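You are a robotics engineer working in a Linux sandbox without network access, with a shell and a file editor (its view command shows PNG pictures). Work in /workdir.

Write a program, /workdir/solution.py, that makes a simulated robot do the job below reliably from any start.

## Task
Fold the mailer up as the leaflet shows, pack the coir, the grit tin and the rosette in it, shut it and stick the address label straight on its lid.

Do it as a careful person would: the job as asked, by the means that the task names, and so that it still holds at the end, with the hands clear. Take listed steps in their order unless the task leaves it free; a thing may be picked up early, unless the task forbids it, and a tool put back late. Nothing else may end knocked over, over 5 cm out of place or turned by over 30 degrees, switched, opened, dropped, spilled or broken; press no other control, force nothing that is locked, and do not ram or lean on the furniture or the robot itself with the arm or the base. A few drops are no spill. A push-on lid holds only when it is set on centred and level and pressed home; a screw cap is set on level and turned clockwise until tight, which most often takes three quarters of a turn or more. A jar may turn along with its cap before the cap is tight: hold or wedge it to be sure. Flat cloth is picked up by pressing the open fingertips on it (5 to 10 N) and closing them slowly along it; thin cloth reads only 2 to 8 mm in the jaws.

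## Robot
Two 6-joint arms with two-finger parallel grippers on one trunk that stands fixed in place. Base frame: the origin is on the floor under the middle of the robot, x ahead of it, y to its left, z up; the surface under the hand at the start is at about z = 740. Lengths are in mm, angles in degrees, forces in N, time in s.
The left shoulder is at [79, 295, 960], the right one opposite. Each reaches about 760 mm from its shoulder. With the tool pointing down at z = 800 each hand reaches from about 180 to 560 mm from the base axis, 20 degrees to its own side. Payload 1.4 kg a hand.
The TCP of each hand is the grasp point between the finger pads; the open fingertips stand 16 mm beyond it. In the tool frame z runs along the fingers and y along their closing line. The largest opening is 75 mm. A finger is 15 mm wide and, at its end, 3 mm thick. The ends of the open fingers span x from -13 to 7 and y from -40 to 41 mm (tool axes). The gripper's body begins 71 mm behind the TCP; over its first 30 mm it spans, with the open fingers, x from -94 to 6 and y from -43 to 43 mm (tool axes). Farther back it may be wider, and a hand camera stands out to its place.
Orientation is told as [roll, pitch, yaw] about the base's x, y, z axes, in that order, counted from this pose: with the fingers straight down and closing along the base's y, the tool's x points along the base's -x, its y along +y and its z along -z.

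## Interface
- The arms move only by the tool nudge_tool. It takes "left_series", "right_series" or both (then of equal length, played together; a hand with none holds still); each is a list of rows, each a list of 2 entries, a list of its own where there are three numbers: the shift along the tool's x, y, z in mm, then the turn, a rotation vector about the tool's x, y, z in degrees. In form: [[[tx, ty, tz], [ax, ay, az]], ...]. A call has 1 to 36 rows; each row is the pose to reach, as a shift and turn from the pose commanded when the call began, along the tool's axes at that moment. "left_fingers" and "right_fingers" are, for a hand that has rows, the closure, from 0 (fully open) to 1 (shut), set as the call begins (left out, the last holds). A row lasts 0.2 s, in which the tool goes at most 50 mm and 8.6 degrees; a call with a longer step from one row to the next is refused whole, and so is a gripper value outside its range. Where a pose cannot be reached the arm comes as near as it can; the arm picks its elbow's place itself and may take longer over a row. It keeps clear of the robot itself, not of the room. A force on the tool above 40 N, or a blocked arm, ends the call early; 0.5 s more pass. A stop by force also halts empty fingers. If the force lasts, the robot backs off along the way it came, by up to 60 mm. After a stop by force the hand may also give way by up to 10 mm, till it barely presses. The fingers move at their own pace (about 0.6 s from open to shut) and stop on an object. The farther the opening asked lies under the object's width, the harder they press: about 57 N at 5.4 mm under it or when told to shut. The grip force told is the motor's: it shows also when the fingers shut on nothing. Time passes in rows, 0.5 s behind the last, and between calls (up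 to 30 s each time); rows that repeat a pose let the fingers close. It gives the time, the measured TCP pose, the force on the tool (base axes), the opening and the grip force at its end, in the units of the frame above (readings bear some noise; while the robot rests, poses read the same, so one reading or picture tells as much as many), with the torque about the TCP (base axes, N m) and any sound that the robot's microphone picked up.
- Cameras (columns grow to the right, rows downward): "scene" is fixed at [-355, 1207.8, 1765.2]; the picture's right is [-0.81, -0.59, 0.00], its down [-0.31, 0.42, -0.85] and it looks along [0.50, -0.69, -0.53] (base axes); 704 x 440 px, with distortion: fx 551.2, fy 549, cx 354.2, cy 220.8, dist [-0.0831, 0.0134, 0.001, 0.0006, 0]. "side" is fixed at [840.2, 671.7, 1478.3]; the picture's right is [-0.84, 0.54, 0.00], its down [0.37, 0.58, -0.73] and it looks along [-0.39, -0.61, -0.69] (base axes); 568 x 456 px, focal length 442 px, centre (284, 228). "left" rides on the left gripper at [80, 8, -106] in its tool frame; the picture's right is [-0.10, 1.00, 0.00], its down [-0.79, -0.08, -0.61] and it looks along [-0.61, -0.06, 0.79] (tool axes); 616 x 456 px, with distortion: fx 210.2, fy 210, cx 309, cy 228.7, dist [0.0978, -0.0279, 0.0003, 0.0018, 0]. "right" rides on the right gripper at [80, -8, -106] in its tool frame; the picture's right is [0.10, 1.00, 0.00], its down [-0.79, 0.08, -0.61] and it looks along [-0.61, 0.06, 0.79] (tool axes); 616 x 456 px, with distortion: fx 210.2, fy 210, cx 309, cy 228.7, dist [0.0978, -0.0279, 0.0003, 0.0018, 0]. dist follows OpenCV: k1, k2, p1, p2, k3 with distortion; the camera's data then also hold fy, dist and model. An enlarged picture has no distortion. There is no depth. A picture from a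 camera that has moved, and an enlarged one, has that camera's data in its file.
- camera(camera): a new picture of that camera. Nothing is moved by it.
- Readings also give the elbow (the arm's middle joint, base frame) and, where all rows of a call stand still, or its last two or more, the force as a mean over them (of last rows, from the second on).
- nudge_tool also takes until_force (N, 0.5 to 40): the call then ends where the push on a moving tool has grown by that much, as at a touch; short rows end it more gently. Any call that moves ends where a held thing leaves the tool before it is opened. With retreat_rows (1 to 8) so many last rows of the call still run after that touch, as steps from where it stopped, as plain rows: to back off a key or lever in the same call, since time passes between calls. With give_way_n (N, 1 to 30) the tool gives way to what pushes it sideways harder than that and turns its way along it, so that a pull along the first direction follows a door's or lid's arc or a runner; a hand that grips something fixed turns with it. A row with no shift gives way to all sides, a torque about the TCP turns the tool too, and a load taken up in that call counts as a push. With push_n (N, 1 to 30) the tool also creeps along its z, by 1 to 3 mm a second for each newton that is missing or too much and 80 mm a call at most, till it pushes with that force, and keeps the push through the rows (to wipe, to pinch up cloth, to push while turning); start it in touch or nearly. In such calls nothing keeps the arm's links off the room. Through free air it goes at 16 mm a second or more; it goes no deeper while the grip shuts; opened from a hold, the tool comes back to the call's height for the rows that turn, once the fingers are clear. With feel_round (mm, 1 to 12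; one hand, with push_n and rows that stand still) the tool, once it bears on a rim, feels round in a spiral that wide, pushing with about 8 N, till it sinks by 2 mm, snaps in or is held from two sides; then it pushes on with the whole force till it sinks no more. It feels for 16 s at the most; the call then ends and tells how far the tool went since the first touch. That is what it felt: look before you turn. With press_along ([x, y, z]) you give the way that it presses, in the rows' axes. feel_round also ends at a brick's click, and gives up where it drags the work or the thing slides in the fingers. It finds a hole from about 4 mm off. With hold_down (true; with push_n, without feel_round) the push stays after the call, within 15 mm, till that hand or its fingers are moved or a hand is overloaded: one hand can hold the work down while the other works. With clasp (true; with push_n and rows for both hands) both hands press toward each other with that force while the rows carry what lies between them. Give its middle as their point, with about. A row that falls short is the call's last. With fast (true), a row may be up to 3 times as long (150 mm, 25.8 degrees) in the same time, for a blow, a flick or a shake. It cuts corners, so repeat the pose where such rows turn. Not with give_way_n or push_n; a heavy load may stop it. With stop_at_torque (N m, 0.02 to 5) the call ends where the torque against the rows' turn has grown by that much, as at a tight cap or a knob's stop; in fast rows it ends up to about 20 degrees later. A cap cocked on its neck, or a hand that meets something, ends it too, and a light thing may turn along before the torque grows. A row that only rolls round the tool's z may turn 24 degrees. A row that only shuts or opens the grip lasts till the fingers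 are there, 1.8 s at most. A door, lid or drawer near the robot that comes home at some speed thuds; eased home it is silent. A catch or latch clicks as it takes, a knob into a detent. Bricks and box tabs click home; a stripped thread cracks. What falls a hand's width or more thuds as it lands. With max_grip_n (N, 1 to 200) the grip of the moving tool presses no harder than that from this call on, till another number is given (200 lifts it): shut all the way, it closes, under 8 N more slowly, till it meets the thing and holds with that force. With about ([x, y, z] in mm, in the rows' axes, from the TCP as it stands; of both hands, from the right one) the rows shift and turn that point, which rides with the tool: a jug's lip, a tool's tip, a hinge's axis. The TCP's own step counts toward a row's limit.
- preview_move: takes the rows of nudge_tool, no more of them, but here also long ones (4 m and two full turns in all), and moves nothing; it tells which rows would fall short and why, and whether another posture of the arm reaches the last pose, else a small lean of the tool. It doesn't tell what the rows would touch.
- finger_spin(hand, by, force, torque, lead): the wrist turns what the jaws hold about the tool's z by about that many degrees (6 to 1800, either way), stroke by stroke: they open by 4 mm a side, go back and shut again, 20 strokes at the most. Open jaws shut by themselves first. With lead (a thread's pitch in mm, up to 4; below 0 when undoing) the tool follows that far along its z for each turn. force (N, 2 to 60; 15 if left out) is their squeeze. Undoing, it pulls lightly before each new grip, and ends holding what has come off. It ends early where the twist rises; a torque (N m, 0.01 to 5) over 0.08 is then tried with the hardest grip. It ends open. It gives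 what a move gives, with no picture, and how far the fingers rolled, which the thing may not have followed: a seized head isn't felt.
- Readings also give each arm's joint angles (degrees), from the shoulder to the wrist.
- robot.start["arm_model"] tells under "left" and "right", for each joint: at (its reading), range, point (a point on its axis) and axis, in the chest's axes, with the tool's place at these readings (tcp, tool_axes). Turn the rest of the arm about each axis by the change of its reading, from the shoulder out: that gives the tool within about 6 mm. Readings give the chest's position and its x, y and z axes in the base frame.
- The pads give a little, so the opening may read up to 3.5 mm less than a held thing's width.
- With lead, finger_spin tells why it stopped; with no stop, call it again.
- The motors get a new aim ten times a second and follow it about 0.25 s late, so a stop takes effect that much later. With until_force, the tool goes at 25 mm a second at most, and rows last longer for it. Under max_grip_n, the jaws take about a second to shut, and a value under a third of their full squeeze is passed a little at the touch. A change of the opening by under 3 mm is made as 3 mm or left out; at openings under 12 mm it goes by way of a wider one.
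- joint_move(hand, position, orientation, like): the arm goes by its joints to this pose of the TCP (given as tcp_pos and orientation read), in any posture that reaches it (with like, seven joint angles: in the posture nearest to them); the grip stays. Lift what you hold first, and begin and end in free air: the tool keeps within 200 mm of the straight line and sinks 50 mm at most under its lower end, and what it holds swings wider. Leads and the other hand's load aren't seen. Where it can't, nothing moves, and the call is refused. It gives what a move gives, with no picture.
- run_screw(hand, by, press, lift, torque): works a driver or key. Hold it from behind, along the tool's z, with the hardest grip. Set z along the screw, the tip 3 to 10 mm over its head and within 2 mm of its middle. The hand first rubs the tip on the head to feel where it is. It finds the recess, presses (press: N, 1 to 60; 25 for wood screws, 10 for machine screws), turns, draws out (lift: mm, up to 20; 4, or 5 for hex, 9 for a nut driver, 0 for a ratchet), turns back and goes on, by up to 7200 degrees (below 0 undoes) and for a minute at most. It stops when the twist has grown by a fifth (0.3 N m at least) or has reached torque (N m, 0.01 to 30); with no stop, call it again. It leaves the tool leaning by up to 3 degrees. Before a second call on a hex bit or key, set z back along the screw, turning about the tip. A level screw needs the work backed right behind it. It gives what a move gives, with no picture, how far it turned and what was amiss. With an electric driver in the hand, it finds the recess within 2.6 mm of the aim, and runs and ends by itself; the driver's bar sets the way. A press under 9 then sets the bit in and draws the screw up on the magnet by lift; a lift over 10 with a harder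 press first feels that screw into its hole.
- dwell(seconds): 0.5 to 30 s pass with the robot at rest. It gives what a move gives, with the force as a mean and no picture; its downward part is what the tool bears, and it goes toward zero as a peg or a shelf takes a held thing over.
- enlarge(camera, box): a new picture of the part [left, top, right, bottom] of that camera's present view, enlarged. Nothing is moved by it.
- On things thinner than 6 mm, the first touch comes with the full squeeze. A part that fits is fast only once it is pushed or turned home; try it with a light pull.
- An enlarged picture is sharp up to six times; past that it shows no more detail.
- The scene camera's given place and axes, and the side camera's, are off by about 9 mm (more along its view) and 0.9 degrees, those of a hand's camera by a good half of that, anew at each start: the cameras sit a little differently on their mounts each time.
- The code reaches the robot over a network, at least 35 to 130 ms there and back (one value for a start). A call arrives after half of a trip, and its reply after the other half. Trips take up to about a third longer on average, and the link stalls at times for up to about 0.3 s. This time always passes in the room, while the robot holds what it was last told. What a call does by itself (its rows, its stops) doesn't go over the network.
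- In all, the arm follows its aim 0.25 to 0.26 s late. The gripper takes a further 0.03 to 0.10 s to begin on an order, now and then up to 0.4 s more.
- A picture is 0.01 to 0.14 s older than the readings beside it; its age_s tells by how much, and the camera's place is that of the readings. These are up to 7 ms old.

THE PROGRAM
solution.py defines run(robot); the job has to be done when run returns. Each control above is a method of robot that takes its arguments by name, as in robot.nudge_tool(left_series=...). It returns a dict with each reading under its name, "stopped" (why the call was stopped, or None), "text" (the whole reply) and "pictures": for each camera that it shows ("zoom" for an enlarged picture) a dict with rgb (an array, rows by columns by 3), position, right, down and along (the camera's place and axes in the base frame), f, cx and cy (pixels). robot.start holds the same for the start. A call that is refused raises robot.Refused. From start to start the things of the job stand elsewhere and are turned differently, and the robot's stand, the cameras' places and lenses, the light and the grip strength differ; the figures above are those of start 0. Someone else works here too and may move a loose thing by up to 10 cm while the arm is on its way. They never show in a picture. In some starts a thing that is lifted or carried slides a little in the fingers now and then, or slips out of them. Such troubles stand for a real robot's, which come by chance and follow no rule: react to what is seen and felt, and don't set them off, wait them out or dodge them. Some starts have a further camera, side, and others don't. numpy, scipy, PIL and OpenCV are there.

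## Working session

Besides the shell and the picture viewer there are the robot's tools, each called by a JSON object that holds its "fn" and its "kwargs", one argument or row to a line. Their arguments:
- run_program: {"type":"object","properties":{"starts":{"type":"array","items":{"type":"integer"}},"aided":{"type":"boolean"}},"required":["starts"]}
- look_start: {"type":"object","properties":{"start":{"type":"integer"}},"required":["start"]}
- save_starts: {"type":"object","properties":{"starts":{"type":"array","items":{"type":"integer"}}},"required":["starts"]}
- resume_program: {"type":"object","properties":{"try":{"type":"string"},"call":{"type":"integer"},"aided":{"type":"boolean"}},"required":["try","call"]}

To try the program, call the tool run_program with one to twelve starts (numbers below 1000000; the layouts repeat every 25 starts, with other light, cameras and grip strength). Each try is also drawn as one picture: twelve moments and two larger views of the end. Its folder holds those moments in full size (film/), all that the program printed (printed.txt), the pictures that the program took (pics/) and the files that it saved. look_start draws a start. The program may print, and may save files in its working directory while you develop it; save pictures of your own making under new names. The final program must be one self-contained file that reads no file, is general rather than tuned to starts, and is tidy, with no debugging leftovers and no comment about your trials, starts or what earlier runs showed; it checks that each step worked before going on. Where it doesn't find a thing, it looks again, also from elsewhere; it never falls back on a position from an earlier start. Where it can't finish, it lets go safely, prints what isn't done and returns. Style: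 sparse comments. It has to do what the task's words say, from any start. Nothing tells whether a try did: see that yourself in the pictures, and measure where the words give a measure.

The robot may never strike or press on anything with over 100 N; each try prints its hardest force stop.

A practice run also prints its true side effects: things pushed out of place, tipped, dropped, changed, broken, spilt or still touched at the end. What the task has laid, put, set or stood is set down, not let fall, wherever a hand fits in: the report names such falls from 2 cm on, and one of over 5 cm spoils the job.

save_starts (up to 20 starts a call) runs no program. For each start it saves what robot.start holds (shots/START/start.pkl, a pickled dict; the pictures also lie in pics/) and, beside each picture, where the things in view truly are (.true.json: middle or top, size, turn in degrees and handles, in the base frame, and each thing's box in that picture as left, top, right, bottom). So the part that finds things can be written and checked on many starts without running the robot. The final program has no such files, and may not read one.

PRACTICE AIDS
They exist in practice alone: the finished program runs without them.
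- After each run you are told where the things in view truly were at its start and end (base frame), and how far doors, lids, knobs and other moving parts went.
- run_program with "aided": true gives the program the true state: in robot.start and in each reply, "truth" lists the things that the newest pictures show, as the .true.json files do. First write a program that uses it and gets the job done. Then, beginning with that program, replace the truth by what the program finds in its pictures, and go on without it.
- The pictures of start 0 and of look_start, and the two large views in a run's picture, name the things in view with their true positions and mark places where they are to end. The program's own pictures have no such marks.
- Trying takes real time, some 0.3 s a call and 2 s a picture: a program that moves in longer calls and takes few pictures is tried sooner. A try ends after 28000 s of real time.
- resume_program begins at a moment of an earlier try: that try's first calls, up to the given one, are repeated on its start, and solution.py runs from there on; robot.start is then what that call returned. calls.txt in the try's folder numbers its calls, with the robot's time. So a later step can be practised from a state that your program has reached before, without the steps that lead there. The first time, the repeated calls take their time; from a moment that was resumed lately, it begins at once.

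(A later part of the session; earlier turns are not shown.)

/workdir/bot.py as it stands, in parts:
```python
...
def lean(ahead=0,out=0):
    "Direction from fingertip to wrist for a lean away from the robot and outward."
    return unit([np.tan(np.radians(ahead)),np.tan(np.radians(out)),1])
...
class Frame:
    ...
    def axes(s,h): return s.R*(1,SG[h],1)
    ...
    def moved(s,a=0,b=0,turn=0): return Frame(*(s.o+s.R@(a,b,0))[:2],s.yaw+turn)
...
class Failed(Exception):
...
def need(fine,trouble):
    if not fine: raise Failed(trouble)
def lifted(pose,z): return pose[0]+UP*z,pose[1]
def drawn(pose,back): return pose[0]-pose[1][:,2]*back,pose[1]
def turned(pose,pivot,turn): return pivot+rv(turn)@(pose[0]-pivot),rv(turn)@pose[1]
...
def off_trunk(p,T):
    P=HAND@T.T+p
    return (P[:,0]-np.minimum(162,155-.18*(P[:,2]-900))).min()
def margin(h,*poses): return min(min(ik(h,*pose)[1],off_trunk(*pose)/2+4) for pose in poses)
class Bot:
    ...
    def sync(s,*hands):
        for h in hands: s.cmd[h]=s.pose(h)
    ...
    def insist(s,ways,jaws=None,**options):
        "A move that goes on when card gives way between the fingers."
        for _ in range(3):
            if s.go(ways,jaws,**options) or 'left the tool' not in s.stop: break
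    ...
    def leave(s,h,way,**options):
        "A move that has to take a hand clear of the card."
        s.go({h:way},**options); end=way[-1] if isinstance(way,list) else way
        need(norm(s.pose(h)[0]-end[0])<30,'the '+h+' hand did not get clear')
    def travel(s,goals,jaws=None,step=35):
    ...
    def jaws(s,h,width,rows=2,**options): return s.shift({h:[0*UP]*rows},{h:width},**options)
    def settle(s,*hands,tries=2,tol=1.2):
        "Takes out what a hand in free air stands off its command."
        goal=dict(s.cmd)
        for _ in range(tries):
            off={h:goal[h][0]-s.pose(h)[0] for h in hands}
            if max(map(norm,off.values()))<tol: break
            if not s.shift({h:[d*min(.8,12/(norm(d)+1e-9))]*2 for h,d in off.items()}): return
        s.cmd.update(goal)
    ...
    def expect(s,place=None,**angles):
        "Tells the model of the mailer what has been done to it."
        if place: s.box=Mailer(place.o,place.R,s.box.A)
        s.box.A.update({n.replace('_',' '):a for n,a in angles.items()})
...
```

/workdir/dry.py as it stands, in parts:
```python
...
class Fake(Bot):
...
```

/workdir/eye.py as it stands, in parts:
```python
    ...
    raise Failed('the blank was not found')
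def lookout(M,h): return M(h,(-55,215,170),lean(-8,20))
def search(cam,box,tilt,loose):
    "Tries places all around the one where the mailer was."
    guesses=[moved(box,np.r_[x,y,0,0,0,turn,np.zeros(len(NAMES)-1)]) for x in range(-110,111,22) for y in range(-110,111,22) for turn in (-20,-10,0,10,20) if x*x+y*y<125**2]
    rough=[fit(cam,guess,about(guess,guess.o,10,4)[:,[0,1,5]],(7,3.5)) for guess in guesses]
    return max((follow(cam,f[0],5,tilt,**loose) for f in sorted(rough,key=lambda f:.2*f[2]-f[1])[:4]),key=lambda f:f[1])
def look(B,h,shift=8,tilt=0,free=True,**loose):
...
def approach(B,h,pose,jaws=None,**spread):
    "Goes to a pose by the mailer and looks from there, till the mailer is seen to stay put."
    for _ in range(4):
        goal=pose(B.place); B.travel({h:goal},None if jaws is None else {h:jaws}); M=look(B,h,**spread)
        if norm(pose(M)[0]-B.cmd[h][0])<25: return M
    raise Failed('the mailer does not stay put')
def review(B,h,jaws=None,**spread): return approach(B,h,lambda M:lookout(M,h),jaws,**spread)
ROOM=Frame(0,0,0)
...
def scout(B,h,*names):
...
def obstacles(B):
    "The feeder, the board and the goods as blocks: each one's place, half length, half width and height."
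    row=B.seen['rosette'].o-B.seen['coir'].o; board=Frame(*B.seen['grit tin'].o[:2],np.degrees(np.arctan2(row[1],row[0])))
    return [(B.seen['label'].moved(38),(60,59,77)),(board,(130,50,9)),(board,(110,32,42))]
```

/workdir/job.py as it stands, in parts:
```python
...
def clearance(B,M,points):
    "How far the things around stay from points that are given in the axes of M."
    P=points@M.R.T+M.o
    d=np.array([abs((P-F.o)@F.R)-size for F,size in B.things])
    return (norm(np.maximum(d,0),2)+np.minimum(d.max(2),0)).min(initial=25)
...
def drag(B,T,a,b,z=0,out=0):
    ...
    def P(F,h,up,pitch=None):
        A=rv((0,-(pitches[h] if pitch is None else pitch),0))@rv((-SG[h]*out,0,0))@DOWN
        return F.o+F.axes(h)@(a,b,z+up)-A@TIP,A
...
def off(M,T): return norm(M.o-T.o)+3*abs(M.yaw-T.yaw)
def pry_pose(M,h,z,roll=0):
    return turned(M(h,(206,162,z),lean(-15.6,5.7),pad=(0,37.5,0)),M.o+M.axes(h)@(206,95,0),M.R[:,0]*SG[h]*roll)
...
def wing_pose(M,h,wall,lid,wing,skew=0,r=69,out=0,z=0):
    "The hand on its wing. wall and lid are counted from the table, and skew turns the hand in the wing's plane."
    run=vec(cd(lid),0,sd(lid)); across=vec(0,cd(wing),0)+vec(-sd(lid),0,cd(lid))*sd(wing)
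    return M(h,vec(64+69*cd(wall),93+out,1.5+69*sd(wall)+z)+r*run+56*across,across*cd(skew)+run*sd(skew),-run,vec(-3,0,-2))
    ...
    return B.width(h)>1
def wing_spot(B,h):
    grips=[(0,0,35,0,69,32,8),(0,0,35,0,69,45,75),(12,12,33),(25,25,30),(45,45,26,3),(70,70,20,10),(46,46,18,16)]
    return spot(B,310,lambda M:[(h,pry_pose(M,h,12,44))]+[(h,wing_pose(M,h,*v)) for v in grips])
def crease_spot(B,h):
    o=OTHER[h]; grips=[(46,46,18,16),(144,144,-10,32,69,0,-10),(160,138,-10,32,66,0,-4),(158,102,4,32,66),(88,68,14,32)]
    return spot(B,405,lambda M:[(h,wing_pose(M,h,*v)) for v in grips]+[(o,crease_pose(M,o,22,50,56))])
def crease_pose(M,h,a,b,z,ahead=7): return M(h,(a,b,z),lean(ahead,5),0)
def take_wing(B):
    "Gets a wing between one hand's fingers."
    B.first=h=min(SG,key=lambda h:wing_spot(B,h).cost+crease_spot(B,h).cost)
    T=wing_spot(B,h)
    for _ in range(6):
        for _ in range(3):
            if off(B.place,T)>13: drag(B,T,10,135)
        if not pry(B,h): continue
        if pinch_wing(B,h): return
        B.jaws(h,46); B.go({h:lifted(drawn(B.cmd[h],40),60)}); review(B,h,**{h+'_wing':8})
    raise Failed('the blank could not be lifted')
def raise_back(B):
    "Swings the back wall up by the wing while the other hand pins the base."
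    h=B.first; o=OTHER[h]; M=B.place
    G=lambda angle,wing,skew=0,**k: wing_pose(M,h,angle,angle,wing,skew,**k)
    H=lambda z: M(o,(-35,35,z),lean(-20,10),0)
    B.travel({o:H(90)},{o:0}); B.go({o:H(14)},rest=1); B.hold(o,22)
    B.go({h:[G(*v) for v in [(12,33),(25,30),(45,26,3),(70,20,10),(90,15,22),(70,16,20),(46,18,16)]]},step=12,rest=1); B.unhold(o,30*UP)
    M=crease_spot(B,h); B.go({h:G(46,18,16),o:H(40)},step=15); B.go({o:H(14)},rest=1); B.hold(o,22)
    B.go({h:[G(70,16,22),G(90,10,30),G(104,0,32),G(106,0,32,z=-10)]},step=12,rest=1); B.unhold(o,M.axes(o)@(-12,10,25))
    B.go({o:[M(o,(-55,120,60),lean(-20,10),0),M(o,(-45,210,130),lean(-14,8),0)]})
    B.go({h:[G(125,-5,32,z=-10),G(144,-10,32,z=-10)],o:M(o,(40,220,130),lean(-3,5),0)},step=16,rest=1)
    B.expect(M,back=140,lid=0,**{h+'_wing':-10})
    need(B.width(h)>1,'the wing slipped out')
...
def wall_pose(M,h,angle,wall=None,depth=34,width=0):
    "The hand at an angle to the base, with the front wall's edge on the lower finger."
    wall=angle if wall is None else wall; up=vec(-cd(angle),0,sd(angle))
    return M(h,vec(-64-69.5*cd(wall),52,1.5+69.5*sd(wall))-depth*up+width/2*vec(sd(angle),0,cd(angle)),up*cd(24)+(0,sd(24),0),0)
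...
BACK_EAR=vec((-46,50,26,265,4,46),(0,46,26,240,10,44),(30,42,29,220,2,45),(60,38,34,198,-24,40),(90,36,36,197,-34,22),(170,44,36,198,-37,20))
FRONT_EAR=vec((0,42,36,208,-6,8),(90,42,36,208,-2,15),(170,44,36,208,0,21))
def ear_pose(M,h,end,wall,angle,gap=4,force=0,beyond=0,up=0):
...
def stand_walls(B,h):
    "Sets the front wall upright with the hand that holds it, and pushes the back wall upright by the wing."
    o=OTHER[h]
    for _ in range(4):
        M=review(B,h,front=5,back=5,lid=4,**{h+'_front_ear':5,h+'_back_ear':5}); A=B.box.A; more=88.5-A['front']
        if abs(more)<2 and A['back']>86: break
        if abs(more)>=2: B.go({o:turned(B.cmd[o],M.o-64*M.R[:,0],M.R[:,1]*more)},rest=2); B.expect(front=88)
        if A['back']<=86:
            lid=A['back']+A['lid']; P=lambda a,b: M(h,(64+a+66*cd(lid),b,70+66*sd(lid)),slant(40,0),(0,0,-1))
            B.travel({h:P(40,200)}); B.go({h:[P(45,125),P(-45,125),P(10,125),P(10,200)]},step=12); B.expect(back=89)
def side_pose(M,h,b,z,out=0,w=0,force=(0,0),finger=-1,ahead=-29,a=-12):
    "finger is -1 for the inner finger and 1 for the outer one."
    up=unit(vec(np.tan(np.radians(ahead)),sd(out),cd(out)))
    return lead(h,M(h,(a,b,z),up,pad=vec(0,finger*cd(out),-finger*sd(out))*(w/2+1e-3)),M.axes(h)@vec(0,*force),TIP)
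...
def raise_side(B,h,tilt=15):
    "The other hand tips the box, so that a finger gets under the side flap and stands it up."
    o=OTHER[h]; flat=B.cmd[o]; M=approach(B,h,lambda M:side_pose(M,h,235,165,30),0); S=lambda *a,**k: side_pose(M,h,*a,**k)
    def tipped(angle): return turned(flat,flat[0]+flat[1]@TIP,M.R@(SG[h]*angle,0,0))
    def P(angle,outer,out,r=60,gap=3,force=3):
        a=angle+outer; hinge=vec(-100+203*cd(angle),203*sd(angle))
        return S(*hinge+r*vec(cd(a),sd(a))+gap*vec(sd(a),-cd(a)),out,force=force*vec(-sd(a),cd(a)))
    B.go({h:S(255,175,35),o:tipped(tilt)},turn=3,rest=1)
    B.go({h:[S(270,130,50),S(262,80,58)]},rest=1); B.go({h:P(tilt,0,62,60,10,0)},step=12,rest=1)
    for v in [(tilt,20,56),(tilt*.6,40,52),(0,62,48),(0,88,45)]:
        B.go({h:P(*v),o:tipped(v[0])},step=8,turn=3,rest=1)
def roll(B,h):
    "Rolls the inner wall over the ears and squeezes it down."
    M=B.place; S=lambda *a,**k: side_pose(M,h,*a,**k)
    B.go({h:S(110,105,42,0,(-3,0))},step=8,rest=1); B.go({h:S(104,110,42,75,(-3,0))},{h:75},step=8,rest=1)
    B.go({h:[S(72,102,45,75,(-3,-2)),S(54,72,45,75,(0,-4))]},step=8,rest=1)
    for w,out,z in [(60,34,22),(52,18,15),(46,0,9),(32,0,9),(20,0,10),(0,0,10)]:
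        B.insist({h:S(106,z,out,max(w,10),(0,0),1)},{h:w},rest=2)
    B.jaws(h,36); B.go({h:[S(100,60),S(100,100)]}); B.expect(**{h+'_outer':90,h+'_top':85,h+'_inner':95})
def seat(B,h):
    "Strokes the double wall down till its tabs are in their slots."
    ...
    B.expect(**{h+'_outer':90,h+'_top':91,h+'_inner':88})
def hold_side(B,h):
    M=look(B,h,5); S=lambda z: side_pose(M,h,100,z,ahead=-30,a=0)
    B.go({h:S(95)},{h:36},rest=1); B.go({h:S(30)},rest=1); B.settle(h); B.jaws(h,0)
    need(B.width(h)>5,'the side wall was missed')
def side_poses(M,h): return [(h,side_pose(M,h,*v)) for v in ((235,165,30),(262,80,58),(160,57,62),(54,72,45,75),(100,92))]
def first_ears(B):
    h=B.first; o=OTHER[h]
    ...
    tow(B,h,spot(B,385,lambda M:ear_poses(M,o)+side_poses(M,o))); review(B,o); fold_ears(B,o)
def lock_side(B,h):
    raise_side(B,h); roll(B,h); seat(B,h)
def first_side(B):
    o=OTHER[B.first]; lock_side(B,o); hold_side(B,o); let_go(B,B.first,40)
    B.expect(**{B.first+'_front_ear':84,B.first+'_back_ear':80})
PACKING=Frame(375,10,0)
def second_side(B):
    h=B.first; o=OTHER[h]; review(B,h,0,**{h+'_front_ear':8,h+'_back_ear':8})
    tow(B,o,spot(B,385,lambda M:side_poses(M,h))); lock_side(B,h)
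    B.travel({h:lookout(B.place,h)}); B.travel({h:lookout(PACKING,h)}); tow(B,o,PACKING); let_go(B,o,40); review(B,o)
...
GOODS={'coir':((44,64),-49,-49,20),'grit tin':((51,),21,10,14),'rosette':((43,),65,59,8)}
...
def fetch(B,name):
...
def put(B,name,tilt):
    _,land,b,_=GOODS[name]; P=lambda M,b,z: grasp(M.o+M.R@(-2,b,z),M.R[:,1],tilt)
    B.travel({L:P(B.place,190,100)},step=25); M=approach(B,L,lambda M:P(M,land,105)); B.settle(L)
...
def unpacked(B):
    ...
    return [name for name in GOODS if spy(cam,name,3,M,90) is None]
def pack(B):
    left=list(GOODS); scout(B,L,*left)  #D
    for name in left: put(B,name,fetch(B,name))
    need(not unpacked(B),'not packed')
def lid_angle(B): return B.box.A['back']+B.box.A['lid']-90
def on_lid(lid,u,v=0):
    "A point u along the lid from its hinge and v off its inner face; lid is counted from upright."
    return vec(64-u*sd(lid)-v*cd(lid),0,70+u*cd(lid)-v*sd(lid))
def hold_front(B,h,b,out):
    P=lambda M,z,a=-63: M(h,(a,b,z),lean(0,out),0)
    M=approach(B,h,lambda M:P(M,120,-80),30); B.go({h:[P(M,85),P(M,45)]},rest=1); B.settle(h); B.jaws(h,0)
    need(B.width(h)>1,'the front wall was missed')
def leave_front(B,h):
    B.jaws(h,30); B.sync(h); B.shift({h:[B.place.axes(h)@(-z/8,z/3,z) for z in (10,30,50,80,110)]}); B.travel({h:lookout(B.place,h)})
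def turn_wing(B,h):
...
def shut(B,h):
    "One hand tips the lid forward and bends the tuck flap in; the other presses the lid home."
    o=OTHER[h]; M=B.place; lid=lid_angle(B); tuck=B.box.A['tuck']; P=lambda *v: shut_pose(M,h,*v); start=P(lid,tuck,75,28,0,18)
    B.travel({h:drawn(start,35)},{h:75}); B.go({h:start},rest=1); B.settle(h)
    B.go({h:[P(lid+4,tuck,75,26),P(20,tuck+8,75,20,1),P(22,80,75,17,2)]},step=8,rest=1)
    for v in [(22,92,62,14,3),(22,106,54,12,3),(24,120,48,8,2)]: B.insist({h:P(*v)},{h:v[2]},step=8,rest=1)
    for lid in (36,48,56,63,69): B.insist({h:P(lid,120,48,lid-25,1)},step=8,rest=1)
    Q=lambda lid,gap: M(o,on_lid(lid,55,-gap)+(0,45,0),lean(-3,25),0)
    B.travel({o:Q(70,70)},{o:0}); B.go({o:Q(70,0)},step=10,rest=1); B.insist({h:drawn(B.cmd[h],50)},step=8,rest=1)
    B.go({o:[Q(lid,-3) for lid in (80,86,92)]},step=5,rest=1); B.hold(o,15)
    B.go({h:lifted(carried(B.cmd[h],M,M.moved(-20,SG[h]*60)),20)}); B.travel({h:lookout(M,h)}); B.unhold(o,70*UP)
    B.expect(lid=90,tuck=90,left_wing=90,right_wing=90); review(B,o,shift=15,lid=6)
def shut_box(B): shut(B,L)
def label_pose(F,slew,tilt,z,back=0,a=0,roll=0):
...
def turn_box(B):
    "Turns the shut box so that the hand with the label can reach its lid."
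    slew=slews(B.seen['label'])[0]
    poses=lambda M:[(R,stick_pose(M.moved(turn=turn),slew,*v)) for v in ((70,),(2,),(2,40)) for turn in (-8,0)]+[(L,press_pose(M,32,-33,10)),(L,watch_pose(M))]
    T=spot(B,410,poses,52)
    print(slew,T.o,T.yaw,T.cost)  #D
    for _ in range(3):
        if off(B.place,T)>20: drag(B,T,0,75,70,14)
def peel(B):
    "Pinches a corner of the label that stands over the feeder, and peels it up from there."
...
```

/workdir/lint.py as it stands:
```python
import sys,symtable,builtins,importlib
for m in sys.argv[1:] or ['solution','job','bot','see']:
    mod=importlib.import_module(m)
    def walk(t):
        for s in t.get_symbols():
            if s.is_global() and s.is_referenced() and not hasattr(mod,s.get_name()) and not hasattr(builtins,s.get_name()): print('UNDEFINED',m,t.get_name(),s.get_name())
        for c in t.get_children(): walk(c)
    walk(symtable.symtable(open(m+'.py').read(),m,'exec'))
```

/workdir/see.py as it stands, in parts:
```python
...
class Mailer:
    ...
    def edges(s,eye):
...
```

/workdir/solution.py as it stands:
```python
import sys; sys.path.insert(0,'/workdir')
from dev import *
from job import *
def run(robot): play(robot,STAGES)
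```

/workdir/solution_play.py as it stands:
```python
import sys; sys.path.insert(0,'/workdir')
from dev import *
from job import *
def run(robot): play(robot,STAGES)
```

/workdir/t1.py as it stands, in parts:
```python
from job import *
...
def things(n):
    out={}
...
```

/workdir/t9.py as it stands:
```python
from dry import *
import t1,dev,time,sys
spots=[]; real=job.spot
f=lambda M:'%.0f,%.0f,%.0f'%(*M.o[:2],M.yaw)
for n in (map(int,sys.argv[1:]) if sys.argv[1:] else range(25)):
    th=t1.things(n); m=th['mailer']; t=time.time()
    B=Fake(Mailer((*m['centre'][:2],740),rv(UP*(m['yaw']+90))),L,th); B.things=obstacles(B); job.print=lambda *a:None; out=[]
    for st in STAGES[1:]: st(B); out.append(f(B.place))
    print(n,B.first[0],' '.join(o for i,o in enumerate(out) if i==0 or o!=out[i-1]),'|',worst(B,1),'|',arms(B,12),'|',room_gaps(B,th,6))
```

```bash
cd /workdir; sed -n '/== crease_back/,/== first_ears/p' runs/170_start8/log.txt; echo ......; sed -n '/== first_side/,$p' runs/170_start8/log.txt; cat dry.py
```

```text
== crease_back /99 t=163
100 crease_back:108 LOOK R q0.45 err 2 -2 r0.3 t0 back=137/98? lid=10/11? Lwin=-10/-5
101 crease_back:111 go R 23 52 58 F -2 1 2 w0 back=138
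102 crease_back:113 go L -31 142 86 F -6 8 1 w2 R 9 49 46 F 4 1 13 w0 back=143 lid=-2 Lbe=-12 Lwin=-8 Rbe=-12 x=404 y=-40
103 crease_back:113 go L -37 142 77 F -8 14 10 w2 R 0 50 36 F 4 3 27 w0 back=150 lid=-7 Lbe=-28 Rbe=-28
104 crease_back:113 go L -42 141 73 F -7 15 12 w2 R -2 52 28 F 5 1 29 w0 back=153 lid=-10 Lbe=-40 Rbe=-40
105 crease_back:113 go L -41 142 68 F -4 6 2 w2 R -6 52 22 F 4 1 28 w0 back=159 lid=-17 Rbe=-62
106 crease_back:113 go L -43 144 66 F -1 1 1 w2 R -7 52 18 F 2 1 29 w0 back=162 lid=-21 Rbe=-76
107 crease_back:114 go L -13 147 80 F -12 -3 -3 w3.5 lid=-53 Lbe=-79 Lwin=-6 Rbe=-79
108 crease_back:115 go L -29 145 85 F -2 -1 -4 w2 R 18 31 61 F -9 4 0 w0 back=148 lid=-16 Lbe=-47 Rbe=-47 y=-43
109 crease_back:115 go R 89 211 130 F -5 1 -3 w0
110 crease_back:116 go L 55 145 127 F -6 1 1 w2 Lbe=-43 Lwin=4 Rbe=-43 x=424 y=-48 yaw=4
111 approach:63 trav R -105 182 170 F 6 1 0 w74.9 back=106 lid=-28
112 crease_back:117 LOOK R q0.46 err 2 -1 r-0.1 t0 back=104/106 lid=-27/-28 Lwin=4/3
113 approach:63 trav R -53 217 170 F -3 -2 -1 w74.9
114 crease_back:117 LOOK R q0.49 err 2 -3 r0.2 t1 back=105/106 lid=-28/-28 Lwin=3/3
== raise_front /114 t=192
115 raise_front:125 go L 74 112 213 F -9 5 -4 w2 back=88 lid=-22 Lwin=13 x=435 y=-61 yaw=10 tilt=12
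116 raise_front:126 LOOK R q0.53 err 2 -1 r0.2 t1 back=87/88 lid=-22/-22 Lwin=12/13
117 raise_front:128 trav R -137 63 83 F 0 1 2 w74.9
118 raise_front:128 sett R -135 59 83 F -4 2 1 w74.9
119 raise_front:128 sett R -134 59 84 F -1 1 -1 w74.9
120 raise_front:128 go R -98 51 32 F -3 0 4 w74.9
121 raise_front:129 insi R -103 47 27 F -3 0 4 w45.2 lid=-24 Rout=2 x=439
122 raise_front:129 insi R -110 53 47 F 2 -1 -4 w23.4 front=9 lid=-27 Rtop=2 x=450 y=-52 yaw=12 tilt=14 !! stopped in row 3 (right hand): the held thing left the tool; the commanded pose is now the measured one
123 raise_front:129 insi R -112 52 45 F 0 0 4 w23.4 lid=-24 Lwin=11
124 raise_front:129 insi R -98 63 74 F -1 -1 -2 w3.1 front=42 Rout=8 x=453 y=-44 yaw=14 tilt=17
125 raise_front:131 jaws L 70 98 209 F -6 3 -2 w35.9 front=40 Lwin=4 Rout=13 x=449
126 raise_front:131 go L 76 123 237 F 1 0 -4 w35.9 back=101
127 raise_front:132 go R -71 50 47 F 0 1 16 w3.5 front=87 back=91 Rout=1 x=470 yaw=12 tilt=0
128 approach:63 trav L -79 211 164 F 5 -3 0 w0
129 approach:63 trav L -80 206 168 F 1 1 -4 w0
130 raise_front:133 LOOK L q0.46 err -1 -1 r-0.5 t0 back=91/91 lid=-23/-22 Lwin=11/4?
131 approach:63 trav L -50 214 170 F -4 1 0 w0
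132 raise_front:133 LOOK L q0.49 err 3 1 r-0.2 t0 back=91/91 lid=-23/-22 Lwin=13/4?
== first_ears /132 t=225
......
== first_side /186 t=345
187 approach:63 trav R -13 235 161 F 5 -1 0 w0
188 raise_side:187 LOOK R q0.51 err 0 0 r-0.4 t0 Lwin=13/4
189 raise_side:192 go L 0 98 14 F 0 0 7 w2.3 R -5 258 174 F 5 -1 -1 w0 Lout=12 y=61 tilt=12
190 raise_side:193 go R -17 269 79 F 0 0 2 w0
191 raise_side:193 go R -28 170 55 F 0 8 5 w0 Rout=9 Rtop=15 Rinn=14 x=399 y=67 yaw=2
192 raise_side:195 go L -1 96 15 F 1 1 1 w2.3 R -26 153 87 F 0 1 -4 w0 Rout=30 Rtop=9 Rinn=8 x=401
193 raise_side:195 go L -1 96 15 F -2 4 1 w2.3 R -26 145 77 F -2 2 -2 w0 Lout=6 Rout=46 Rtop=6 Rinn=5 y=64 tilt=7
194 raise_side:195 go L -1 94 16 F -3 5 2 w2.3 R -29 136 56 F -3 6 10 w0 Lfe=93 Lbe=94 Lout=1 Rbe=89 Rout=64 Rtop=1 Rinn=1 tilt=1
195 raise_side:195 go L -1 94 16 F -3 5 1 w2.3 R -27 113 57 F 1 3 -5 w0 Rout=86
196 roll:199 go R -22 109 102 F 1 2 -5 w0 Rout=89 y=61
197 roll:199 go R -24 133 83 F 0 0 4 w74.9 Rtop=6 Rinn=5
198 roll:200 go R -23 91 43 F -1 4 7 w74.9 Rbe=91 Rtop=65 Rinn=35 y=65
199 roll:202 insi R -20 84 40 F 0 2 0 w60.1 Rinn=51
200 roll:202 insi R -21 82 22 F -3 3 4 w51.9 Rinn=74 y=61
201 roll:202 insi R -21 83 7 F -2 5 5 w46 Rinn=83
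202 roll:202 insi R -20 94 7 F 3 -3 5 w32 Rinn=99
203 roll:202 insi R -20 98 7 F 3 -4 3 w20.3 Rinn=105
204 roll:202 insi R -21 102 7 F 3 -4 2 w9 Rinn=114
205 roll:203 jaws R -23 111 7 F 1 0 5 w35.5
206 roll:203 go R -14 97 92 F 1 0 -3 w35.9 Lfe=91 Lbe=92 Rbe=88 Rout=61 Rtop=38 Rinn=66 x=397 y=56
207 seat:206 LOOK R q0.35 err -1 -6 r0.1 t0 Rout=90/60 Rtop=85/39 Rinn=95/66
208 seat:207 go R -17 103 76 F 2 -1 14 w25.7 Rfe=94 Rbe=92 Rout=50 Rtop=34 Rinn=86 !! stopped in row 4 (right hand): the force on the tool passed its limit at 53 N (the readings are from after the
209 seat:207 jaws R -15 94 76 F -1 -1 10 w0 Rfe=86 Rbe=88 Rout=48 Rtop=36
210 seat:208 go R -15 94 75 F -5 4 16 w0 Rfe=88 !! stopped in row 9 (right hand): the force on the tool passed its limit at 47 N (the readings are from after the
211 seat:208 jaws R -17 102 75 F -4 3 17 w25.7 Rfe=98 Rbe=93 Rout=50
212 seat:209 go R -18 104 81 F 5 -4 -1 w26.1 Rfe=91 Rbe=88 Rtop=38 Rinn=78
213 seat:209 go R -2 105 75 F -6 3 2 w0 Rout=46 Rtop=43
214 seat:209 sett R 8 103 82 F -4 3 -1 w0 Rtop=41 Rinn=73
215 seat:209 sett R 6 105 83 F 6 -4 0 w0
216 seat:209 hold R 4 106 73 F 1 -1 5 w0 Rtop=43 Rinn=78
217 seat:209 hold R 5 107 74 F -2 1 11 w0
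218 seat:209 hold R 3 107 72 F -3 1 20 w0
219 seat:209 unho R 6 108 94 F 0 -1 -4 w0 Rtop=38 Rinn=64
220 hold_side:212 LOOK R q0.34 err 3 -2 r-0.2 t0 Rout=90/47 Rtop=91/38 Rinn=88/64
221 hold_side:213 go R 0 102 95 F 5 -3 -2 w35.9 Rout=54
222 hold_side:213 go R 0 104 77 F -7 4 8 w35.9 Rfe=98 Rbe=97 Rout=51 Rtop=35 Rinn=85 !! stopped in row 4 (right hand): the force on the tool passed its limit at 48 N (the readings are from after the
223 hold_side:213 jaws R -1 95 78 F -5 2 6 w0 Rfe=84 Rbe=88 Rout=46 Rtop=38 Rinn=83
FAILED the side wall was missed
  ALL front 87 | back 92 | lid -11 | left front ear 91 | left back ear 91 | left wing 4 | right front ear 84 | right back ear 88 | right outer 46 | right top 38 | right inner 83 | M [397.8  55.8] 2
"dry run of stages: IK margins by line for given places"
import sys, job, eye, bot, dev, t1, collections, model
from job import *
class Fake(Bot):
    clicks=property(lambda s:len(s.rows),lambda s,v:None)
    def __init__(s,box,first,th=None):
        s.err={h:np.zeros(18) for h in SG}; s.cmd={h:parked(h) for h in SG}; s.pressed={}; s.stop=None; s.box=box; s.first=first; s.rows=[]; s.both=[]; s.w={L:0,R:0}
        s.last={L+'_moment':[-9,0,0],R+'_moment':[9,0,0]}; th=th or t1.things(13)
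        s.seen={k:Frame(*th[n]['centre'][:2],th[n]['yaw']+90*(k=='label')) for k,n in zip(FOOT,('coir','grit tin','rosette','address label'))}
    def pose(s,h): return s.cmd[h]
    def force(s,h): return vec(0,0,30)
    def width(s,h): return 70 if sys._getframe(1).f_code.co_name=='pry' else 50
    def feel(s,h,force=8): s.cmd[h]=lifted(s.cmd[h],-8)
    def reaches(s,h,pose): return True
    def judge_thing(s,*a): pass
    def pic(s,*a): pass
    keep_label=pic
    def send(s,rows,jaws=None,**k):
        f=sys._getframe(1)
        while not f.f_code.co_filename.endswith('job.py'): f=f.f_back
        s.w.update(jaws or {})
        for i in range(len(next(iter(rows.values())))): s.both.append(('%s:%d'%(f.f_code.co_name,f.f_lineno),*[rows[h][i] if h in rows else s.cmd[h] for h in SG],dict(s.w)))
        for h,w in rows.items(): s.cmd[h]=w[-1]; s.rows+=[('%s:%d%s'%(f.f_code.co_name,f.f_lineno,h[0].upper()),h,p,s.w[h],s.box.copy()) for p in w]
        return True
def nolook(B,h,*a,**k):
    if B.box.A['back']>95 and B.box.A['front']>80: B.box.A['back']=90
    return B.place
job.look=eye.look=nolook
job.need=lambda *a:None
job.scout=lambda *a:None; job.held_label=lambda *a:np.zeros(3); job.spy=lambda *a,**k:None; Fake.shot=lambda s,h:type("S",(),{"view":lambda s,e:None})()
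def close_in(B,h,name,pose,jaws): B.travel({h:pose(B.seen[name])},{h:jaws}); return B.seen[name]
job.close_in=close_in
def unpacked(B,real=job.unpacked):
    B.shot=lambda h:type('S',(),{'view':lambda s,e:None})(); job.spy=lambda *a,**k:B.place; return real(B)
job.unpacked=unpacked
def costed(M): M.cost=0; return M
def dry(first,place,stages=None,things=None):
    if things is None: job.spot=lambda B,x,*a,**k:costed(Frame(x,*place))
    B=Fake(Mailer((380,place[0],740),rv(UP*place[1])),first); B.things=things
    for f in stages or STAGES[1:]: f(B)
    return B
def worst(B,lim=4):
    W={}
    for tag,h,p,w,box in B.rows:
        q,m=ik(h,*p); j=np.minimum(q-LIMITS[:,0],LIMITS[:,1]-q)
        if off_trunk(*p)<0 and off_trunk(*p)<W.get(tag+'T',(0,))[0]: W[tag+'T']=off_trunk(*p),''
        if m<W.get(tag,(lim,))[0]: W[tag]=m,'J%d'%(j.argmin()+1) if j.min()<=m+1e-6 else 'far'
    return ' '.join('%s %.0f%s'%(t,*v) for t,v in W.items())
def arms(B,lim=25):
    W={}
    for tag,pl,pr,w in B.both[::2]: W[tag]=min(W.get(tag,999),model.arms(pl,pr))
    return ' '.join('%s[%d]'%kv for kv in W.items() if kv[1]<lim)
def hands(B,lim=25):
    W={}
    for tag,pl,pr,w in B.both[::2]:
        if norm(pl[0]-pr[0])<330: W[tag]=min(W.get(tag,(999,)),model.hands(pl,w[L],pr,w[R]))
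    return ' '.join('%s[%d %s]'%(k,*v) for k,v in W.items() if v[0]<lim)
def room_gaps(B,th,lim=12):
    "the hands' gaps to the feeder, the goods and the table"
    t=th['address label']; F=Frame(*t['centre'][:2],t['yaw']+90).moved(37.7); t=th['grit tin']; G=Frame(*t['centre'][:2],t['yaw']); W={}; packed=False
    for tag,h,p,w,box in B.rows[::2]:
        P,names=model.skin(10*round(w/10)); X=P@p[1].T+p[0]; f=tag.split(':')[0]; packed|=f=='put'
        for k,M,size in (('feeder',F,(60,59,77)),('board',G,(50,130,9)),('goods',G,(30,112,42))):
            if k!='feeder' and f=='fetch' or k=='goods' and packed: continue
            d=abs((X-M.o)@M.R)-size; d=norm(np.maximum(d,0),1)+np.minimum(d.max(1),0); i=d.argmin()
            if k=='feeder' and f=='peel' and names[i][:3] in ('tip','fin'): continue
            W[tag]=min(W.get(tag,(999,)),(round(d[i]),k+'/'+names[i]))
        far=np.array([n[:3] not in ('tip','fin') for n in names]); W[tag]=min(W[tag] if tag in W else (999,),(round(X[far,2].min()-740),'table'))
    return ' '.join('%s[%d %s]'%(k,*v) for k,v in W.items() if v[0]<lim)
if __name__=='__main__':
    B=dry(L,(40,0)); print(worst(B)); print(arms(B,40)); print(hands(B,35))
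```

```bash
cd /workdir; grep -H "heard" runs/*/log.txt | cut -c1-200 | tail -30; f=$(grep -l "heard: click" runs/*/log.txt | tail -1); echo $f; grep -n -B16 -A10 "heard: click" $f | cut -c1-200 | head -70
```

```text
runs/115_start15/log.txt:    #255 heard: click, click
runs/146_start13/log.txt:219 seat:204 go R -5 102 43 F -5 4 22 w9.4 Rtop=80 Rinn=100 !! heard: click, click
runs/146_start13/log.txt:265 seat:203 jaws L -4 100 48 F -2 2 1 w9.4 Ltop=81 !! heard: click, click
runs/154_start13/log.txt:265 seat:204 go L -1 101 40 F -5 3 23 w9.4 Ltop=80 Linn=100 !! heard: click, click
runs/154_start13/log.txt
14-249 roll:195 go L -11 110 107 F 0 1 -5 w0 Lout=87 x=389 y=-1
15-250 roll:195 go L -10 135 87 F -1 0 4 w74.9 Ltop=5 Linn=4 yaw=0
16-251 roll:196 go L -13 89 42 F -4 2 6 w74.9 Lout=90 Ltop=89 Linn=11
17-252 roll:198 insi L -10 84 44 F 0 0 -2 w60.1 Ltop=99 x=392 y=-4
18-253 roll:198 insi L -8 82 30 F -4 3 5 w52.3 Linn=31
19-254 roll:198 insi L -4 82 12 F -3 3 3 w45.6 Linn=48 x=389 y=-1
20-255 roll:198 insi L -5 90 9 F 3 -5 -2 w32 Linn=62
21-256 roll:198 insi L -5 95 10 F 4 -5 0 w20.7 Ltop=78 Linn=92 x=387
22-257 roll:198 insi L -4 102 10 F 4 -5 0 w8.6 Ltop=69 Linn=111
23-258 roll:199 jaws L -7 103 10 F 4 -5 -3 w35.5
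24-259 roll:199 go L -2 101 101 F 0 0 -4 w35.5
25-260 seat:202 LOOK L q0.33 err 1 2 r0.1 t0 Ltop=85/69 Linn=95/110
26-261 seat:203 go L -6 104 50 F -2 1 3 w25.7
27-262 seat:203 sett L -6 103 47 F -4 4 2 w25.7
28-263 seat:203 sett L -4 101 48 F -5 4 3 w25.7
29-264 seat:203 jaws L -2 100 48 F -3 2 1 w9
30:265 seat:204 go L -1 101 40 F -5 3 23 w9.4 Ltop=80 Linn=100 !! heard: click, click
31-266 seat:204 jaws L -3 100 34 F -1 1 8 w26.1
32-267 seat:205 go L -9 97 90 F 4 -3 -1 w26.1
33-268 seat:205 go L 3 102 82 F -4 3 1 w0
34-269 seat:205 sett L 6 100 85 F -5 2 0 w0
35-270 seat:205 sett L 9 101 86 F 0 -2 2 w0
36-271 seat:205 hold L 5 103 75 F -3 0 9 w0
37-272 seat:205 hold L 5 103 76 F -5 3 10 w0
38-273 seat:205 hold L 3 101 75 F -1 0 18 w0
39-274 seat:205 hold L 2 102 73 F -3 2 22 w0 Ltop=82 Linn=97
40-275 seat:205 unho L 7 102 98 F 0 0 -4 w0
```

```bash
cd /workdir; cp job.py job_bak.py; python3 - <<'E'
import re
s=open('job.py').read()
def rep(a,b,cnt=1):
    global s
    assert a in s,a
    s=s.replace(a,b,cnt)
def func(name,new):
    global s
    m=re.search(r'^def %s\(.*?(?=^\S)'%name,s,re.S|re.M); assert m,name
    s=s[:m.start()]+new.lstrip('\n')+s[m.end():]
func('spot','''
def spot(B,x,poses,turn=20,yaw=0,spare=5,slack=0):
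    """The place near x and yaw where the mailer lies clear of the things around, and the hands reach their poses without meeting any.
    Its present place will do if that is worse by no more than slack."""
    now=B.place; card=(B.box.edges(now.o)[0]-now.o)@now.R; card=card[(card[:,2]<60)&(abs(card[:,1])>104)]
    hands=np.concatenate([HAND@T.T+p-ROOM.o for _,(p,T) in poses(ROOM)]); hands=hands[(hands[:,2]<88)&(abs(hands[:,1])>120)]
    def crowding(M):
        free=clearance(B,M,card)
        return -free+3*max(8-free,0)+.1*abs(M.o[1])+.7*abs(M.yaw-yaw)+.4*abs(M.o[0]-x)-slack*(M is now)
    places=[now]+[Frame(x+dx,y,a) for dx in (-45,-30,-15,0,15) if x+dx>=280 for y in range(-130,141,10) for a in range(-turn,turn+1,4)]; best=np.inf,None
    for cost,M in sorted(zip(map(crowding,places),places),key=lambda c:c[0]):
        if cost>=best[0]: break
        cost+=2.5*max(0,12-clearance(B,M,hands))
        if cost>=best[0]: continue
        cost+=3*max(0,3-min(clearance(B,Frame(*(now.o+(M.o-now.o)*k)[:2],now.yaw+(M.yaw-now.yaw)*k),card) for k in (.3,.65)))
        cost+=4*max(0,spare-min(margin(h,pose) for h,pose in poses(M)))
        if cost<best[0]: best=cost,M
    best[1].cost=best[0]
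    return best[1]
''')
rep('''def wing_spot(B,h):''','''def wing_spot(B,h,slack=0):''')
rep('''[(h,wing_pose(M,h,*v)) for v in grips])
def crease_spot''','''[(h,wing_pose(M,h,*v)) for v in grips],slack=slack)
def crease_spot''')
rep('''[(o,crease_pose(M,o,22,50,56))])''','''[(o,crease_pose(M,o,22,50,56))],yaw=4*SG[h])''')
rep('''    T=wing_spot(B,h)
    for _ in range(6):
        for _ in range(3):
            if off(B.place,T)>13: drag(B,T,10,135)
''','''    for _ in range(6):
        for _ in range(4):
            T=wing_spot(B,h,8)
            if off(B.place,T)<10: break
            drag(B,T,10,135)
''')
func('raise_front','''
def aloft(M,h,pose,k=1):
    "Where a pose gets to when the box is lifted on this hand's side."
    return lifted(turned(pose,M.o+M.axes(h)@(0,-246,0),M.R[:,0]*SG[h]*10*k),25*k)
def lift_pose(M,h,k=1): return aloft(M,h,wing_pose(M,h,88,67,12,30,66),k)
def front_poses(M,h):
    o=OTHER[h]; F=M.moved(); F.o,F.R=aloft(M,h,(M.o,M.R))
    return [(h,lift_pose(M,h)),(h,drawn(lift_pose(M,h),42)),(o,wall_pose(F,o,60,0,5,56)),(o,wall_pose(F,o,60,0,34,58)),(o,wall_pose(F,o,60)),(o,wall_pose(M,o,97))]
def take_front(B,h):
    "Gets a finger under the front wall's edge and closes on it."
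    F=B.place; F.o,F.R=B.box.o,B.box.R; wall=min(60,B.box.A['front']); P=lambda *v: wall_pose(F,h,60,*v)
    depth=min(34,((F.o+F.axes(h)@(-64-69.5*cd(wall),52,69.5*sd(wall)))[2]-TABLE-14)/sd(60))
    B.travel({h:lifted(P(wall,0,56),40)},{h:75}); B.settle(h); B.go({h:[P(wall,0,56),P(wall,depth,58)]},step=12,rest=1)
    for k,width in ((.17,45),(.47,24),(1,0)): B.insist({h:P(wall+(60-wall)*k,34,width)},{h:width},rest=2)
    return B.width(h)>1
def raise_front(B):
    "The box is lifted by the wing, so that the other hand can take the front wall and stand it up."
    h=B.first; o=OTHER[h]; M=spot(B,410,lambda M:front_poses(M,h),yaw=8*SG[h],spare=12)
    print(M.o,M.yaw,M.cost)  #D
    B.go({h:[lift_pose(M,h,k) for k in (.6,1)]},step=12,rest=1); B.box=Mailer(*aloft(M,h,(M.o,M.R)),B.box.A); B.expect(back=88,lid=-21,**{h+'_wing':13})
    for attempt in range(3):
        B.travel({o:lookout(B.place,o)},{o:75}); look(B,o,18,5,front=2+8*attempt,back=5,lid=5,**{h+'_wing':7})
        if take_front(B,o): break
        B.jaws(o,75); B.leave(o,drawn(B.cmd[o],70))
    M=B.place; B.jaws(h,36); B.go({h:drawn(B.cmd[h],42)},step=15)
    for _ in range(3):
        if B.width(o)>1: B.go({o:wall_pose(M,o,97)},step=10,turn=4,rest=1)
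        held=B.width(o)>1; B.expect(M,front=87 if held else 35,**{h+'_wing':8})
        if not held: B.jaws(o,50); B.leave(o,drawn(B.cmd[o],80)); B.travel({o:lookout(M,o)})
        M=review(B,h,0,shift=15,front=6 if held else 15,back=6,lid=6,**{h+'_wing':8})
        if held: return
        take_front(B,o)
    raise Failed('the front wall was missed')
''')
rep("FRONT_EAR=vec((0,42,36,208,-6,8),(90,42,36,208,-2,15),(170,44,36,208,0,21))","FRONT_EAR=vec((0,42,36,208,-8,8),(90,42,36,208,-12,15),(170,44,36,208,0,21))")
func('roll','''
def roll(B,h):
    "Rolls the inner wall over the ears and squeezes it down."
    M=B.place; S=lambda *a,**k: side_pose(M,h,*a,**k)
    B.go({h:S(104,110,42,75,(-3,0))},{h:75},step=8,rest=1)
    B.go({h:[S(72,102,45,75,(-3,-2)),S(54,72,45,75,(0,-4))]},step=8,rest=1)
    for w,out,z in [(60,34,22),(52,18,15),(46,0,9),(32,0,9),(20,0,10),(0,0,10)]:
        B.insist({h:S(106,z,out,max(w,10),(0,0),1)},{h:w},rest=2)
''')
rep('''        B.go({h:P(*v),o:tipped(v[0])},step=8,turn=3,rest=1)
''','''        B.go({h:P(*v),o:tipped(v[0])},step=8,turn=3,rest=1)
    B.go({h:S(110,105,42,0,(-3,0))},step=8,rest=1)
''')
func('seat','''
def seat(B,h,clicks):
    "Strokes the double wall down till its tabs are heard to click into their slots."
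    M=B.place; S=lambda z: side_pose(M,h,100,z,ahead=-25,a=-5)
    for force in (12,20,30):
        B.jaws(h,22,max_grip_n=200); B.sync(h)
        if B.clicks>=clicks: break
        B.go({h:S(48)},step=12,rest=1); B.settle(h); B.jaws(h,0,6,max_grip_n=force); B.go({h:S(33)},step=3,rest=1)
    B.jaws(h,30,max_grip_n=200); B.sync(h); B.leave(h,[lifted(B.cmd[h],20),S(100)])
    B.expect(**{h+'_outer':85,h+'_top':82,h+'_inner':98})
''')
func('lock_side','''
def lock_side(B,h):
    clicks=B.clicks+2; raise_side(B,h)
    for _ in range(3):
        roll(B,h); seat(B,h,clicks); M=review(B,h,**{h+'_outer':14,h+'_top':12,h+'_inner':12})
        if B.clicks>=clicks or B.box.A[h+' outer']>82: return B.expect(**{h+'_outer':90,h+'_top':85,h+'_inner':95})
        B.travel({h:side_pose(M,h,125,135,42,75)},{h:75})
    raise Failed('the '+h+' wall does not lock')
''')
func('hold_side','''
def hold_side(B,h):
    S=lambda M,z: side_pose(M,h,100,z,ahead=-30,a=0)
    M=approach(B,h,lambda M:S(M,105),36,shift=5); B.go({h:S(M,85)},rest=1); B.settle(h); B.go({h:S(M,30)},rest=1); B.settle(h); B.jaws(h,0)
    need(B.width(h)>5,'the side wall was missed')
''')
func('pack','''
def pack(B):
    left=list(GOODS)
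    for _ in range(4):
        try:
            scout(B,L,*left)
            for name in left: put(B,name,fetch(B,name))
        except Failed as trouble:
            print(trouble)  #D
            B.jaws(L,min(75,B.width(L)+12),max_grip_n=200); B.go({L:lifted(B.cmd[L],max(0,880-B.cmd[L][0][2]))})
        left=unpacked(B)
        if not left: return
    raise Failed('not packed: '+', '.join(left))
''')
rep('''B.expect(lid=90,tuck=90,left_wing=90,right_wing=90); review(B,o,shift=15,lid=6)
def shut_box(B): shut(B,L)''','''B.expect(lid=85,tuck=90,left_wing=90,right_wing=90); review(B,o,shift=15,lid=14,tuck=8)
def shut_box(B):
    shut(B,L); need(lid_angle(B)>85,'the lid does not stay shut')''')
rep('''    T=spot(B,410,poses,52)
    print(slew,T.o,T.yaw,T.cost)  #D
    for _ in range(3):
        if off(B.place,T)>20: drag(B,T,0,75,70,14)
''','''    for _ in range(4):
        T=spot(B,410,poses,52,slack=20)
        print(slew,T.o,T.yaw,T.cost)  #D
        if off(B.place,T)<10: break
        drag(B,T,0,75,70,14)
''')
open('job.py','w').write(s)
E
python3 lint.py job eye; time python3 t9.py 0 2 3 4 6 8 9 13 20 24
```

```text
0 l 310,20,20 405,50,4 411,56,12 370,-10,-0 370,140,-0 375,10,-0 425,-20,20 | drag:43LT -80 pry:50LT -47 shut:365LT -3 shut:367LT -19 |  | pinch_wing:71L[-5 goods/root+]
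2 l 280,20,-0 405,-30,4 411,-34,20 355,-30,-0 340,0,4 375,10,-0 410,30,20 | drag:43LT -26 drag:43RT -26 pry:50LT -6 raise_back:97RT -23 raise_back:98RT -15 shut:365LT -3 shut:367LT -19 peel:398RT -24 peel:399RT -11 peel:401RT -10 peel:403RT -8 peel:404RT -3 |  | fold_ear:172R[1 feeder/motor] raise_side:212R[-3 feeder/body]
3 l 310,60,-0 405,20,4 411,16,8 385,20,4 385,80,-0 375,10,-0 410,0,24 | fold_ear:171R 0far shut:365LT -3 shut:367LT -19 |  | 
4 l 310,70,-0 375,100,8 411,116,20 355,100,-0 370,130,-0 375,10,-0 410,0,24 | raise_back:102L -4J6 raise_back:102LT -16 crease_back:110R -2far crease_back:112LT -11 crease_back:112L -3J6 crease_back:112R -1far crease_back:113L 0J6 crease_back:114L 1J6 crease_back:114R -2J4 shut:365LT -3 shut:367LT -19 |  | fold_ear:172R[-3 feeder/motor]
6 l 280,30,-8 405,-50,12 411,-44,20 340,-70,-0 340,-10,8 375,10,-0 410,0,24 | drag:43RT -62 raise_back:97RT -55 raise_back:98RT -19 raise_back:102LT -1 fold_ear:171R -1far let_go:203LT -5 second_side:256LT -2 shut:365LT -3 shut:367LT -19 |  | fold_ear:172R[5 feeder/motor]
8 l 295,40,-0 405,0,4 411,-4,8 385,0,4 385,50,-4 375,10,-0 410,0,20 | drag:43LT -11 drag:43RT -11 raise_back:97RT -8 raise_back:98RT -0 shut:365LT -3 shut:367LT -19 |  | 
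9 l 310,90,4 375,100,8 411,106,16 385,100,8 400,140,-4 375,10,-0 425,10,8 | drag:43LT -14 raise_back:102L -4J6 raise_back:102LT -16 crease_back:110R -2far crease_back:112LT -11 crease_back:112L -3J6 crease_back:112R -1far crease_back:113L 0J6 crease_back:114L 1J6 crease_back:114R -2J4 shut:365LT -3 shut:367LT -19 |  | fold_ear:172R[0 feeder/motor] raise_side:212R[5 feeder/body]
13 l 310,60,-0 405,40,4 411,36,8 385,30,4 370,110,-0 375,10,-0 410,0,24 | shut:365LT -3 shut:367LT -19 |  | 
20 r 280,-20,8 405,-30,-4 411,-36,-8 340,20,4 385,-50,4 375,10,-0 410,0,28 | drag:43LT -62 raise_back:97LT -55 raise_back:98LT -19 shut:365LT -3 shut:367LT -19 peel:395LT -6 stick:414LT -6 press:424LT -6 |  | fold_ear:172R[1 feeder/motor]
24 r 310,-60,-0 405,-10,-0 411,-56,-12 385,0,-4 385,-70,4 375,10,-0 410,0,24 | fetch:275L -16far fetch:277L -15far fetch:279L -12far fetch:280L -16far put:284L -9far shut:365LT -3 shut:367LT -19 |  | 
real	1m3.230s
user	1m3.320s
sys	0m0.052s
```

```bash
cd /workdir; python3 - <<'E'
s=open('eye.py').read()
a="def lookout(M,h): return M(h,(-55,215,170),lean(-8,20))"
assert a in s
s=s.replace(a,'''def lookout(M,h):
    p,T=M(h,(-55,215,170),lean(-8,20))
    return p+(max(0,4-off_trunk(p,T)),0,0),T''')
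open('eye.py','w').write(s)
s=open('job.py').read()
def rep(a,b,cnt=1):
    global s
    assert a in s,a
    s=s.replace(a,b,cnt)
rep("[(h,pry_pose(M,h,12,44))]+","[(h,pry_pose(M,h,12,44)),(OTHER[h],pin_pose(M,OTHER[h],0))]+")
rep("def wing_spot(","def pin_pose(M,h,z): return M(h,(-32,35,z),lean(-18,10),0)\ndef wing_spot(")
rep("H=lambda z: M(o,(-35,35,z),lean(-20,10),0)","H=lambda z: pin_pose(M,o,z)")
rep("B.travel({o:H(90)},{o:0})","B.travel({o:H(70)},{o:0})")
open('job.py','w').write(s)
E
python3 lint.py job eye; time python3 t9.py 0 2 4 6 9 20; cat > t18.py <<'E'
from dry import *
import t1,sys
for n in map(int,sys.argv[1:]):
    th=t1.things(n); m=th['mailer']
    B=Fake(Mailer((*m['centre'][:2],740),rv(UP*(m['yaw']+90))),L,th); B.things=obstacles(B)
    f=lambda M:'%.0f,%.0f,%.0f c%.0f'%(*M.o[:2],M.yaw,M.cost)
    print(n,[(F.o[:2].round(),round(F.yaw)) for F,_ in B.things[:2]],*[(h,f(wing_spot(B,h)),f(crease_spot(B,h))) for h in SG])
E
python3 t18.py 0 2 4 6 9 20 24 13
```

```text
0 l 310,20,20 405,50,4 411,56,12 370,-10,-0 370,140,-0 375,10,-0 425,-20,20 | shut:366LT -3 shut:368LT -19 |  | pinch_wing:71L[-5 goods/root+]
2 l 280,20,-0 405,-30,4 411,-34,20 355,-30,-0 340,0,4 375,10,-0 410,30,20 | raise_back:98RT -11 raise_back:99RT -4 shut:366LT -3 shut:368LT -19 peel:399RT -24 peel:400RT -11 peel:402RT -10 peel:404RT -8 peel:405RT -3 |  | fold_ear:173R[1 feeder/motor] raise_side:213R[-3 feeder/body]
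4 l 310,70,-0 375,100,8 411,116,20 355,100,-0 370,130,-0 375,10,-0 410,0,24 | raise_back:103L -4J6 raise_back:103LT -16 crease_back:111R -2far crease_back:113LT -11 crease_back:113L -3J6 crease_back:113R -1far crease_back:114L 0J6 crease_back:115L 1J6 crease_back:115R -2J4 shut:366LT -3 shut:368LT -19 |  | fold_ear:173R[-3 feeder/motor]
6 l 280,20,-4 405,-50,8 411,-44,20 340,-70,-0 340,-10,8 375,10,-0 410,0,24 | raise_back:98RT -12 raise_back:99RT -5 fold_ear:172R -1far let_go:204LT -5 shut:366LT -3 shut:368LT -19 |  | pinch_wing:70L[4 goods/root+] pinch_wing:71L[4 goods/root+] fold_ear:173R[5 feeder/motor]
9 l 310,90,4 375,100,8 411,106,16 385,100,8 400,140,-4 375,10,-0 425,10,8 | raise_back:103L -4J6 raise_back:103LT -16 crease_back:111R -2far crease_back:113LT -11 crease_back:113L -3J6 crease_back:113R -1far crease_back:114L 0J6 crease_back:115L 1J6 crease_back:115R -2J4 shut:366LT -3 shut:368LT -19 |  | fold_ear:173R[1 feeder/motor]
20 r 280,-20,8 405,-30,-4 411,-36,-8 340,20,4 385,-50,4 375,10,-0 410,0,28 | raise_back:98LT -15 raise_back:99LT -8 shut:366LT -3 shut:368LT -19 |  | fold_ear:173R[1 feeder/motor]
0 [(array([ 532., -279.]), -18), (array([570., 373.]), 70)] ('left', '310,20,20 c-9', '405,50,4 c-17') ('right', '280,-40,-20 c42', '405,0,-8 c-9')
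2 [(array([ 391., -356.]), -6), (array([380., 358.]), -52)] ('left', '280,20,0 c-11', '405,-30,4 c-6') ('right', '280,0,-8 c6', '303,32,15 c45')
4 [(array([ 427., -236.]), 29), (array([343., 457.]), -13)] ('left', '310,70,0 c-18', '375,100,8 c44') ('right', '280,-10,0 c114', '405,130,-4 c10')
6 [(array([ 472., -388.]), -22), (array([490., 326.]), -119)] ('left', '280,20,-4 c11', '390,-50,4 c-2') ('right', '295,-40,0 c-15', '360,-30,4 c39')
9 [(array([ 424., -234.]), 14), (array([305., 459.]), 25)] ('left', '310,90,4 c-13', '375,100,8 c36') ('right', '280,-20,4 c97', '420,140,-4 c-3')
20 [(array([ 541., -349.]), -28), (array([498., 362.]), -103)] ('left', '280,20,-4 c15', '405,-40,4 c-21') ('right', '280,-20,8 c6', '405,-30,-4 c-19')
24 [(array([ 488., -418.]), 6), (array([625., 229.]), 167)] ('left', '295,0,20 c9', '405,-20,4 c-23') ('right', '310,-60,0 c-19', '405,-10,0 c-19')
13 [(array([ 540., -282.]), 11), (array([451., 459.]), 13)] ('left', '310,60,0 c-19', '405,40,4 c-21') ('right', '280,-10,-20 c41', '405,0,-8 c-22')
real	0m41.012s
user	0m41.093s
sys	0m0.035s
```

```bash
cd /workdir; cp solution_play.py solution.py; rm -f ck/*
```

```text
(no output)
```

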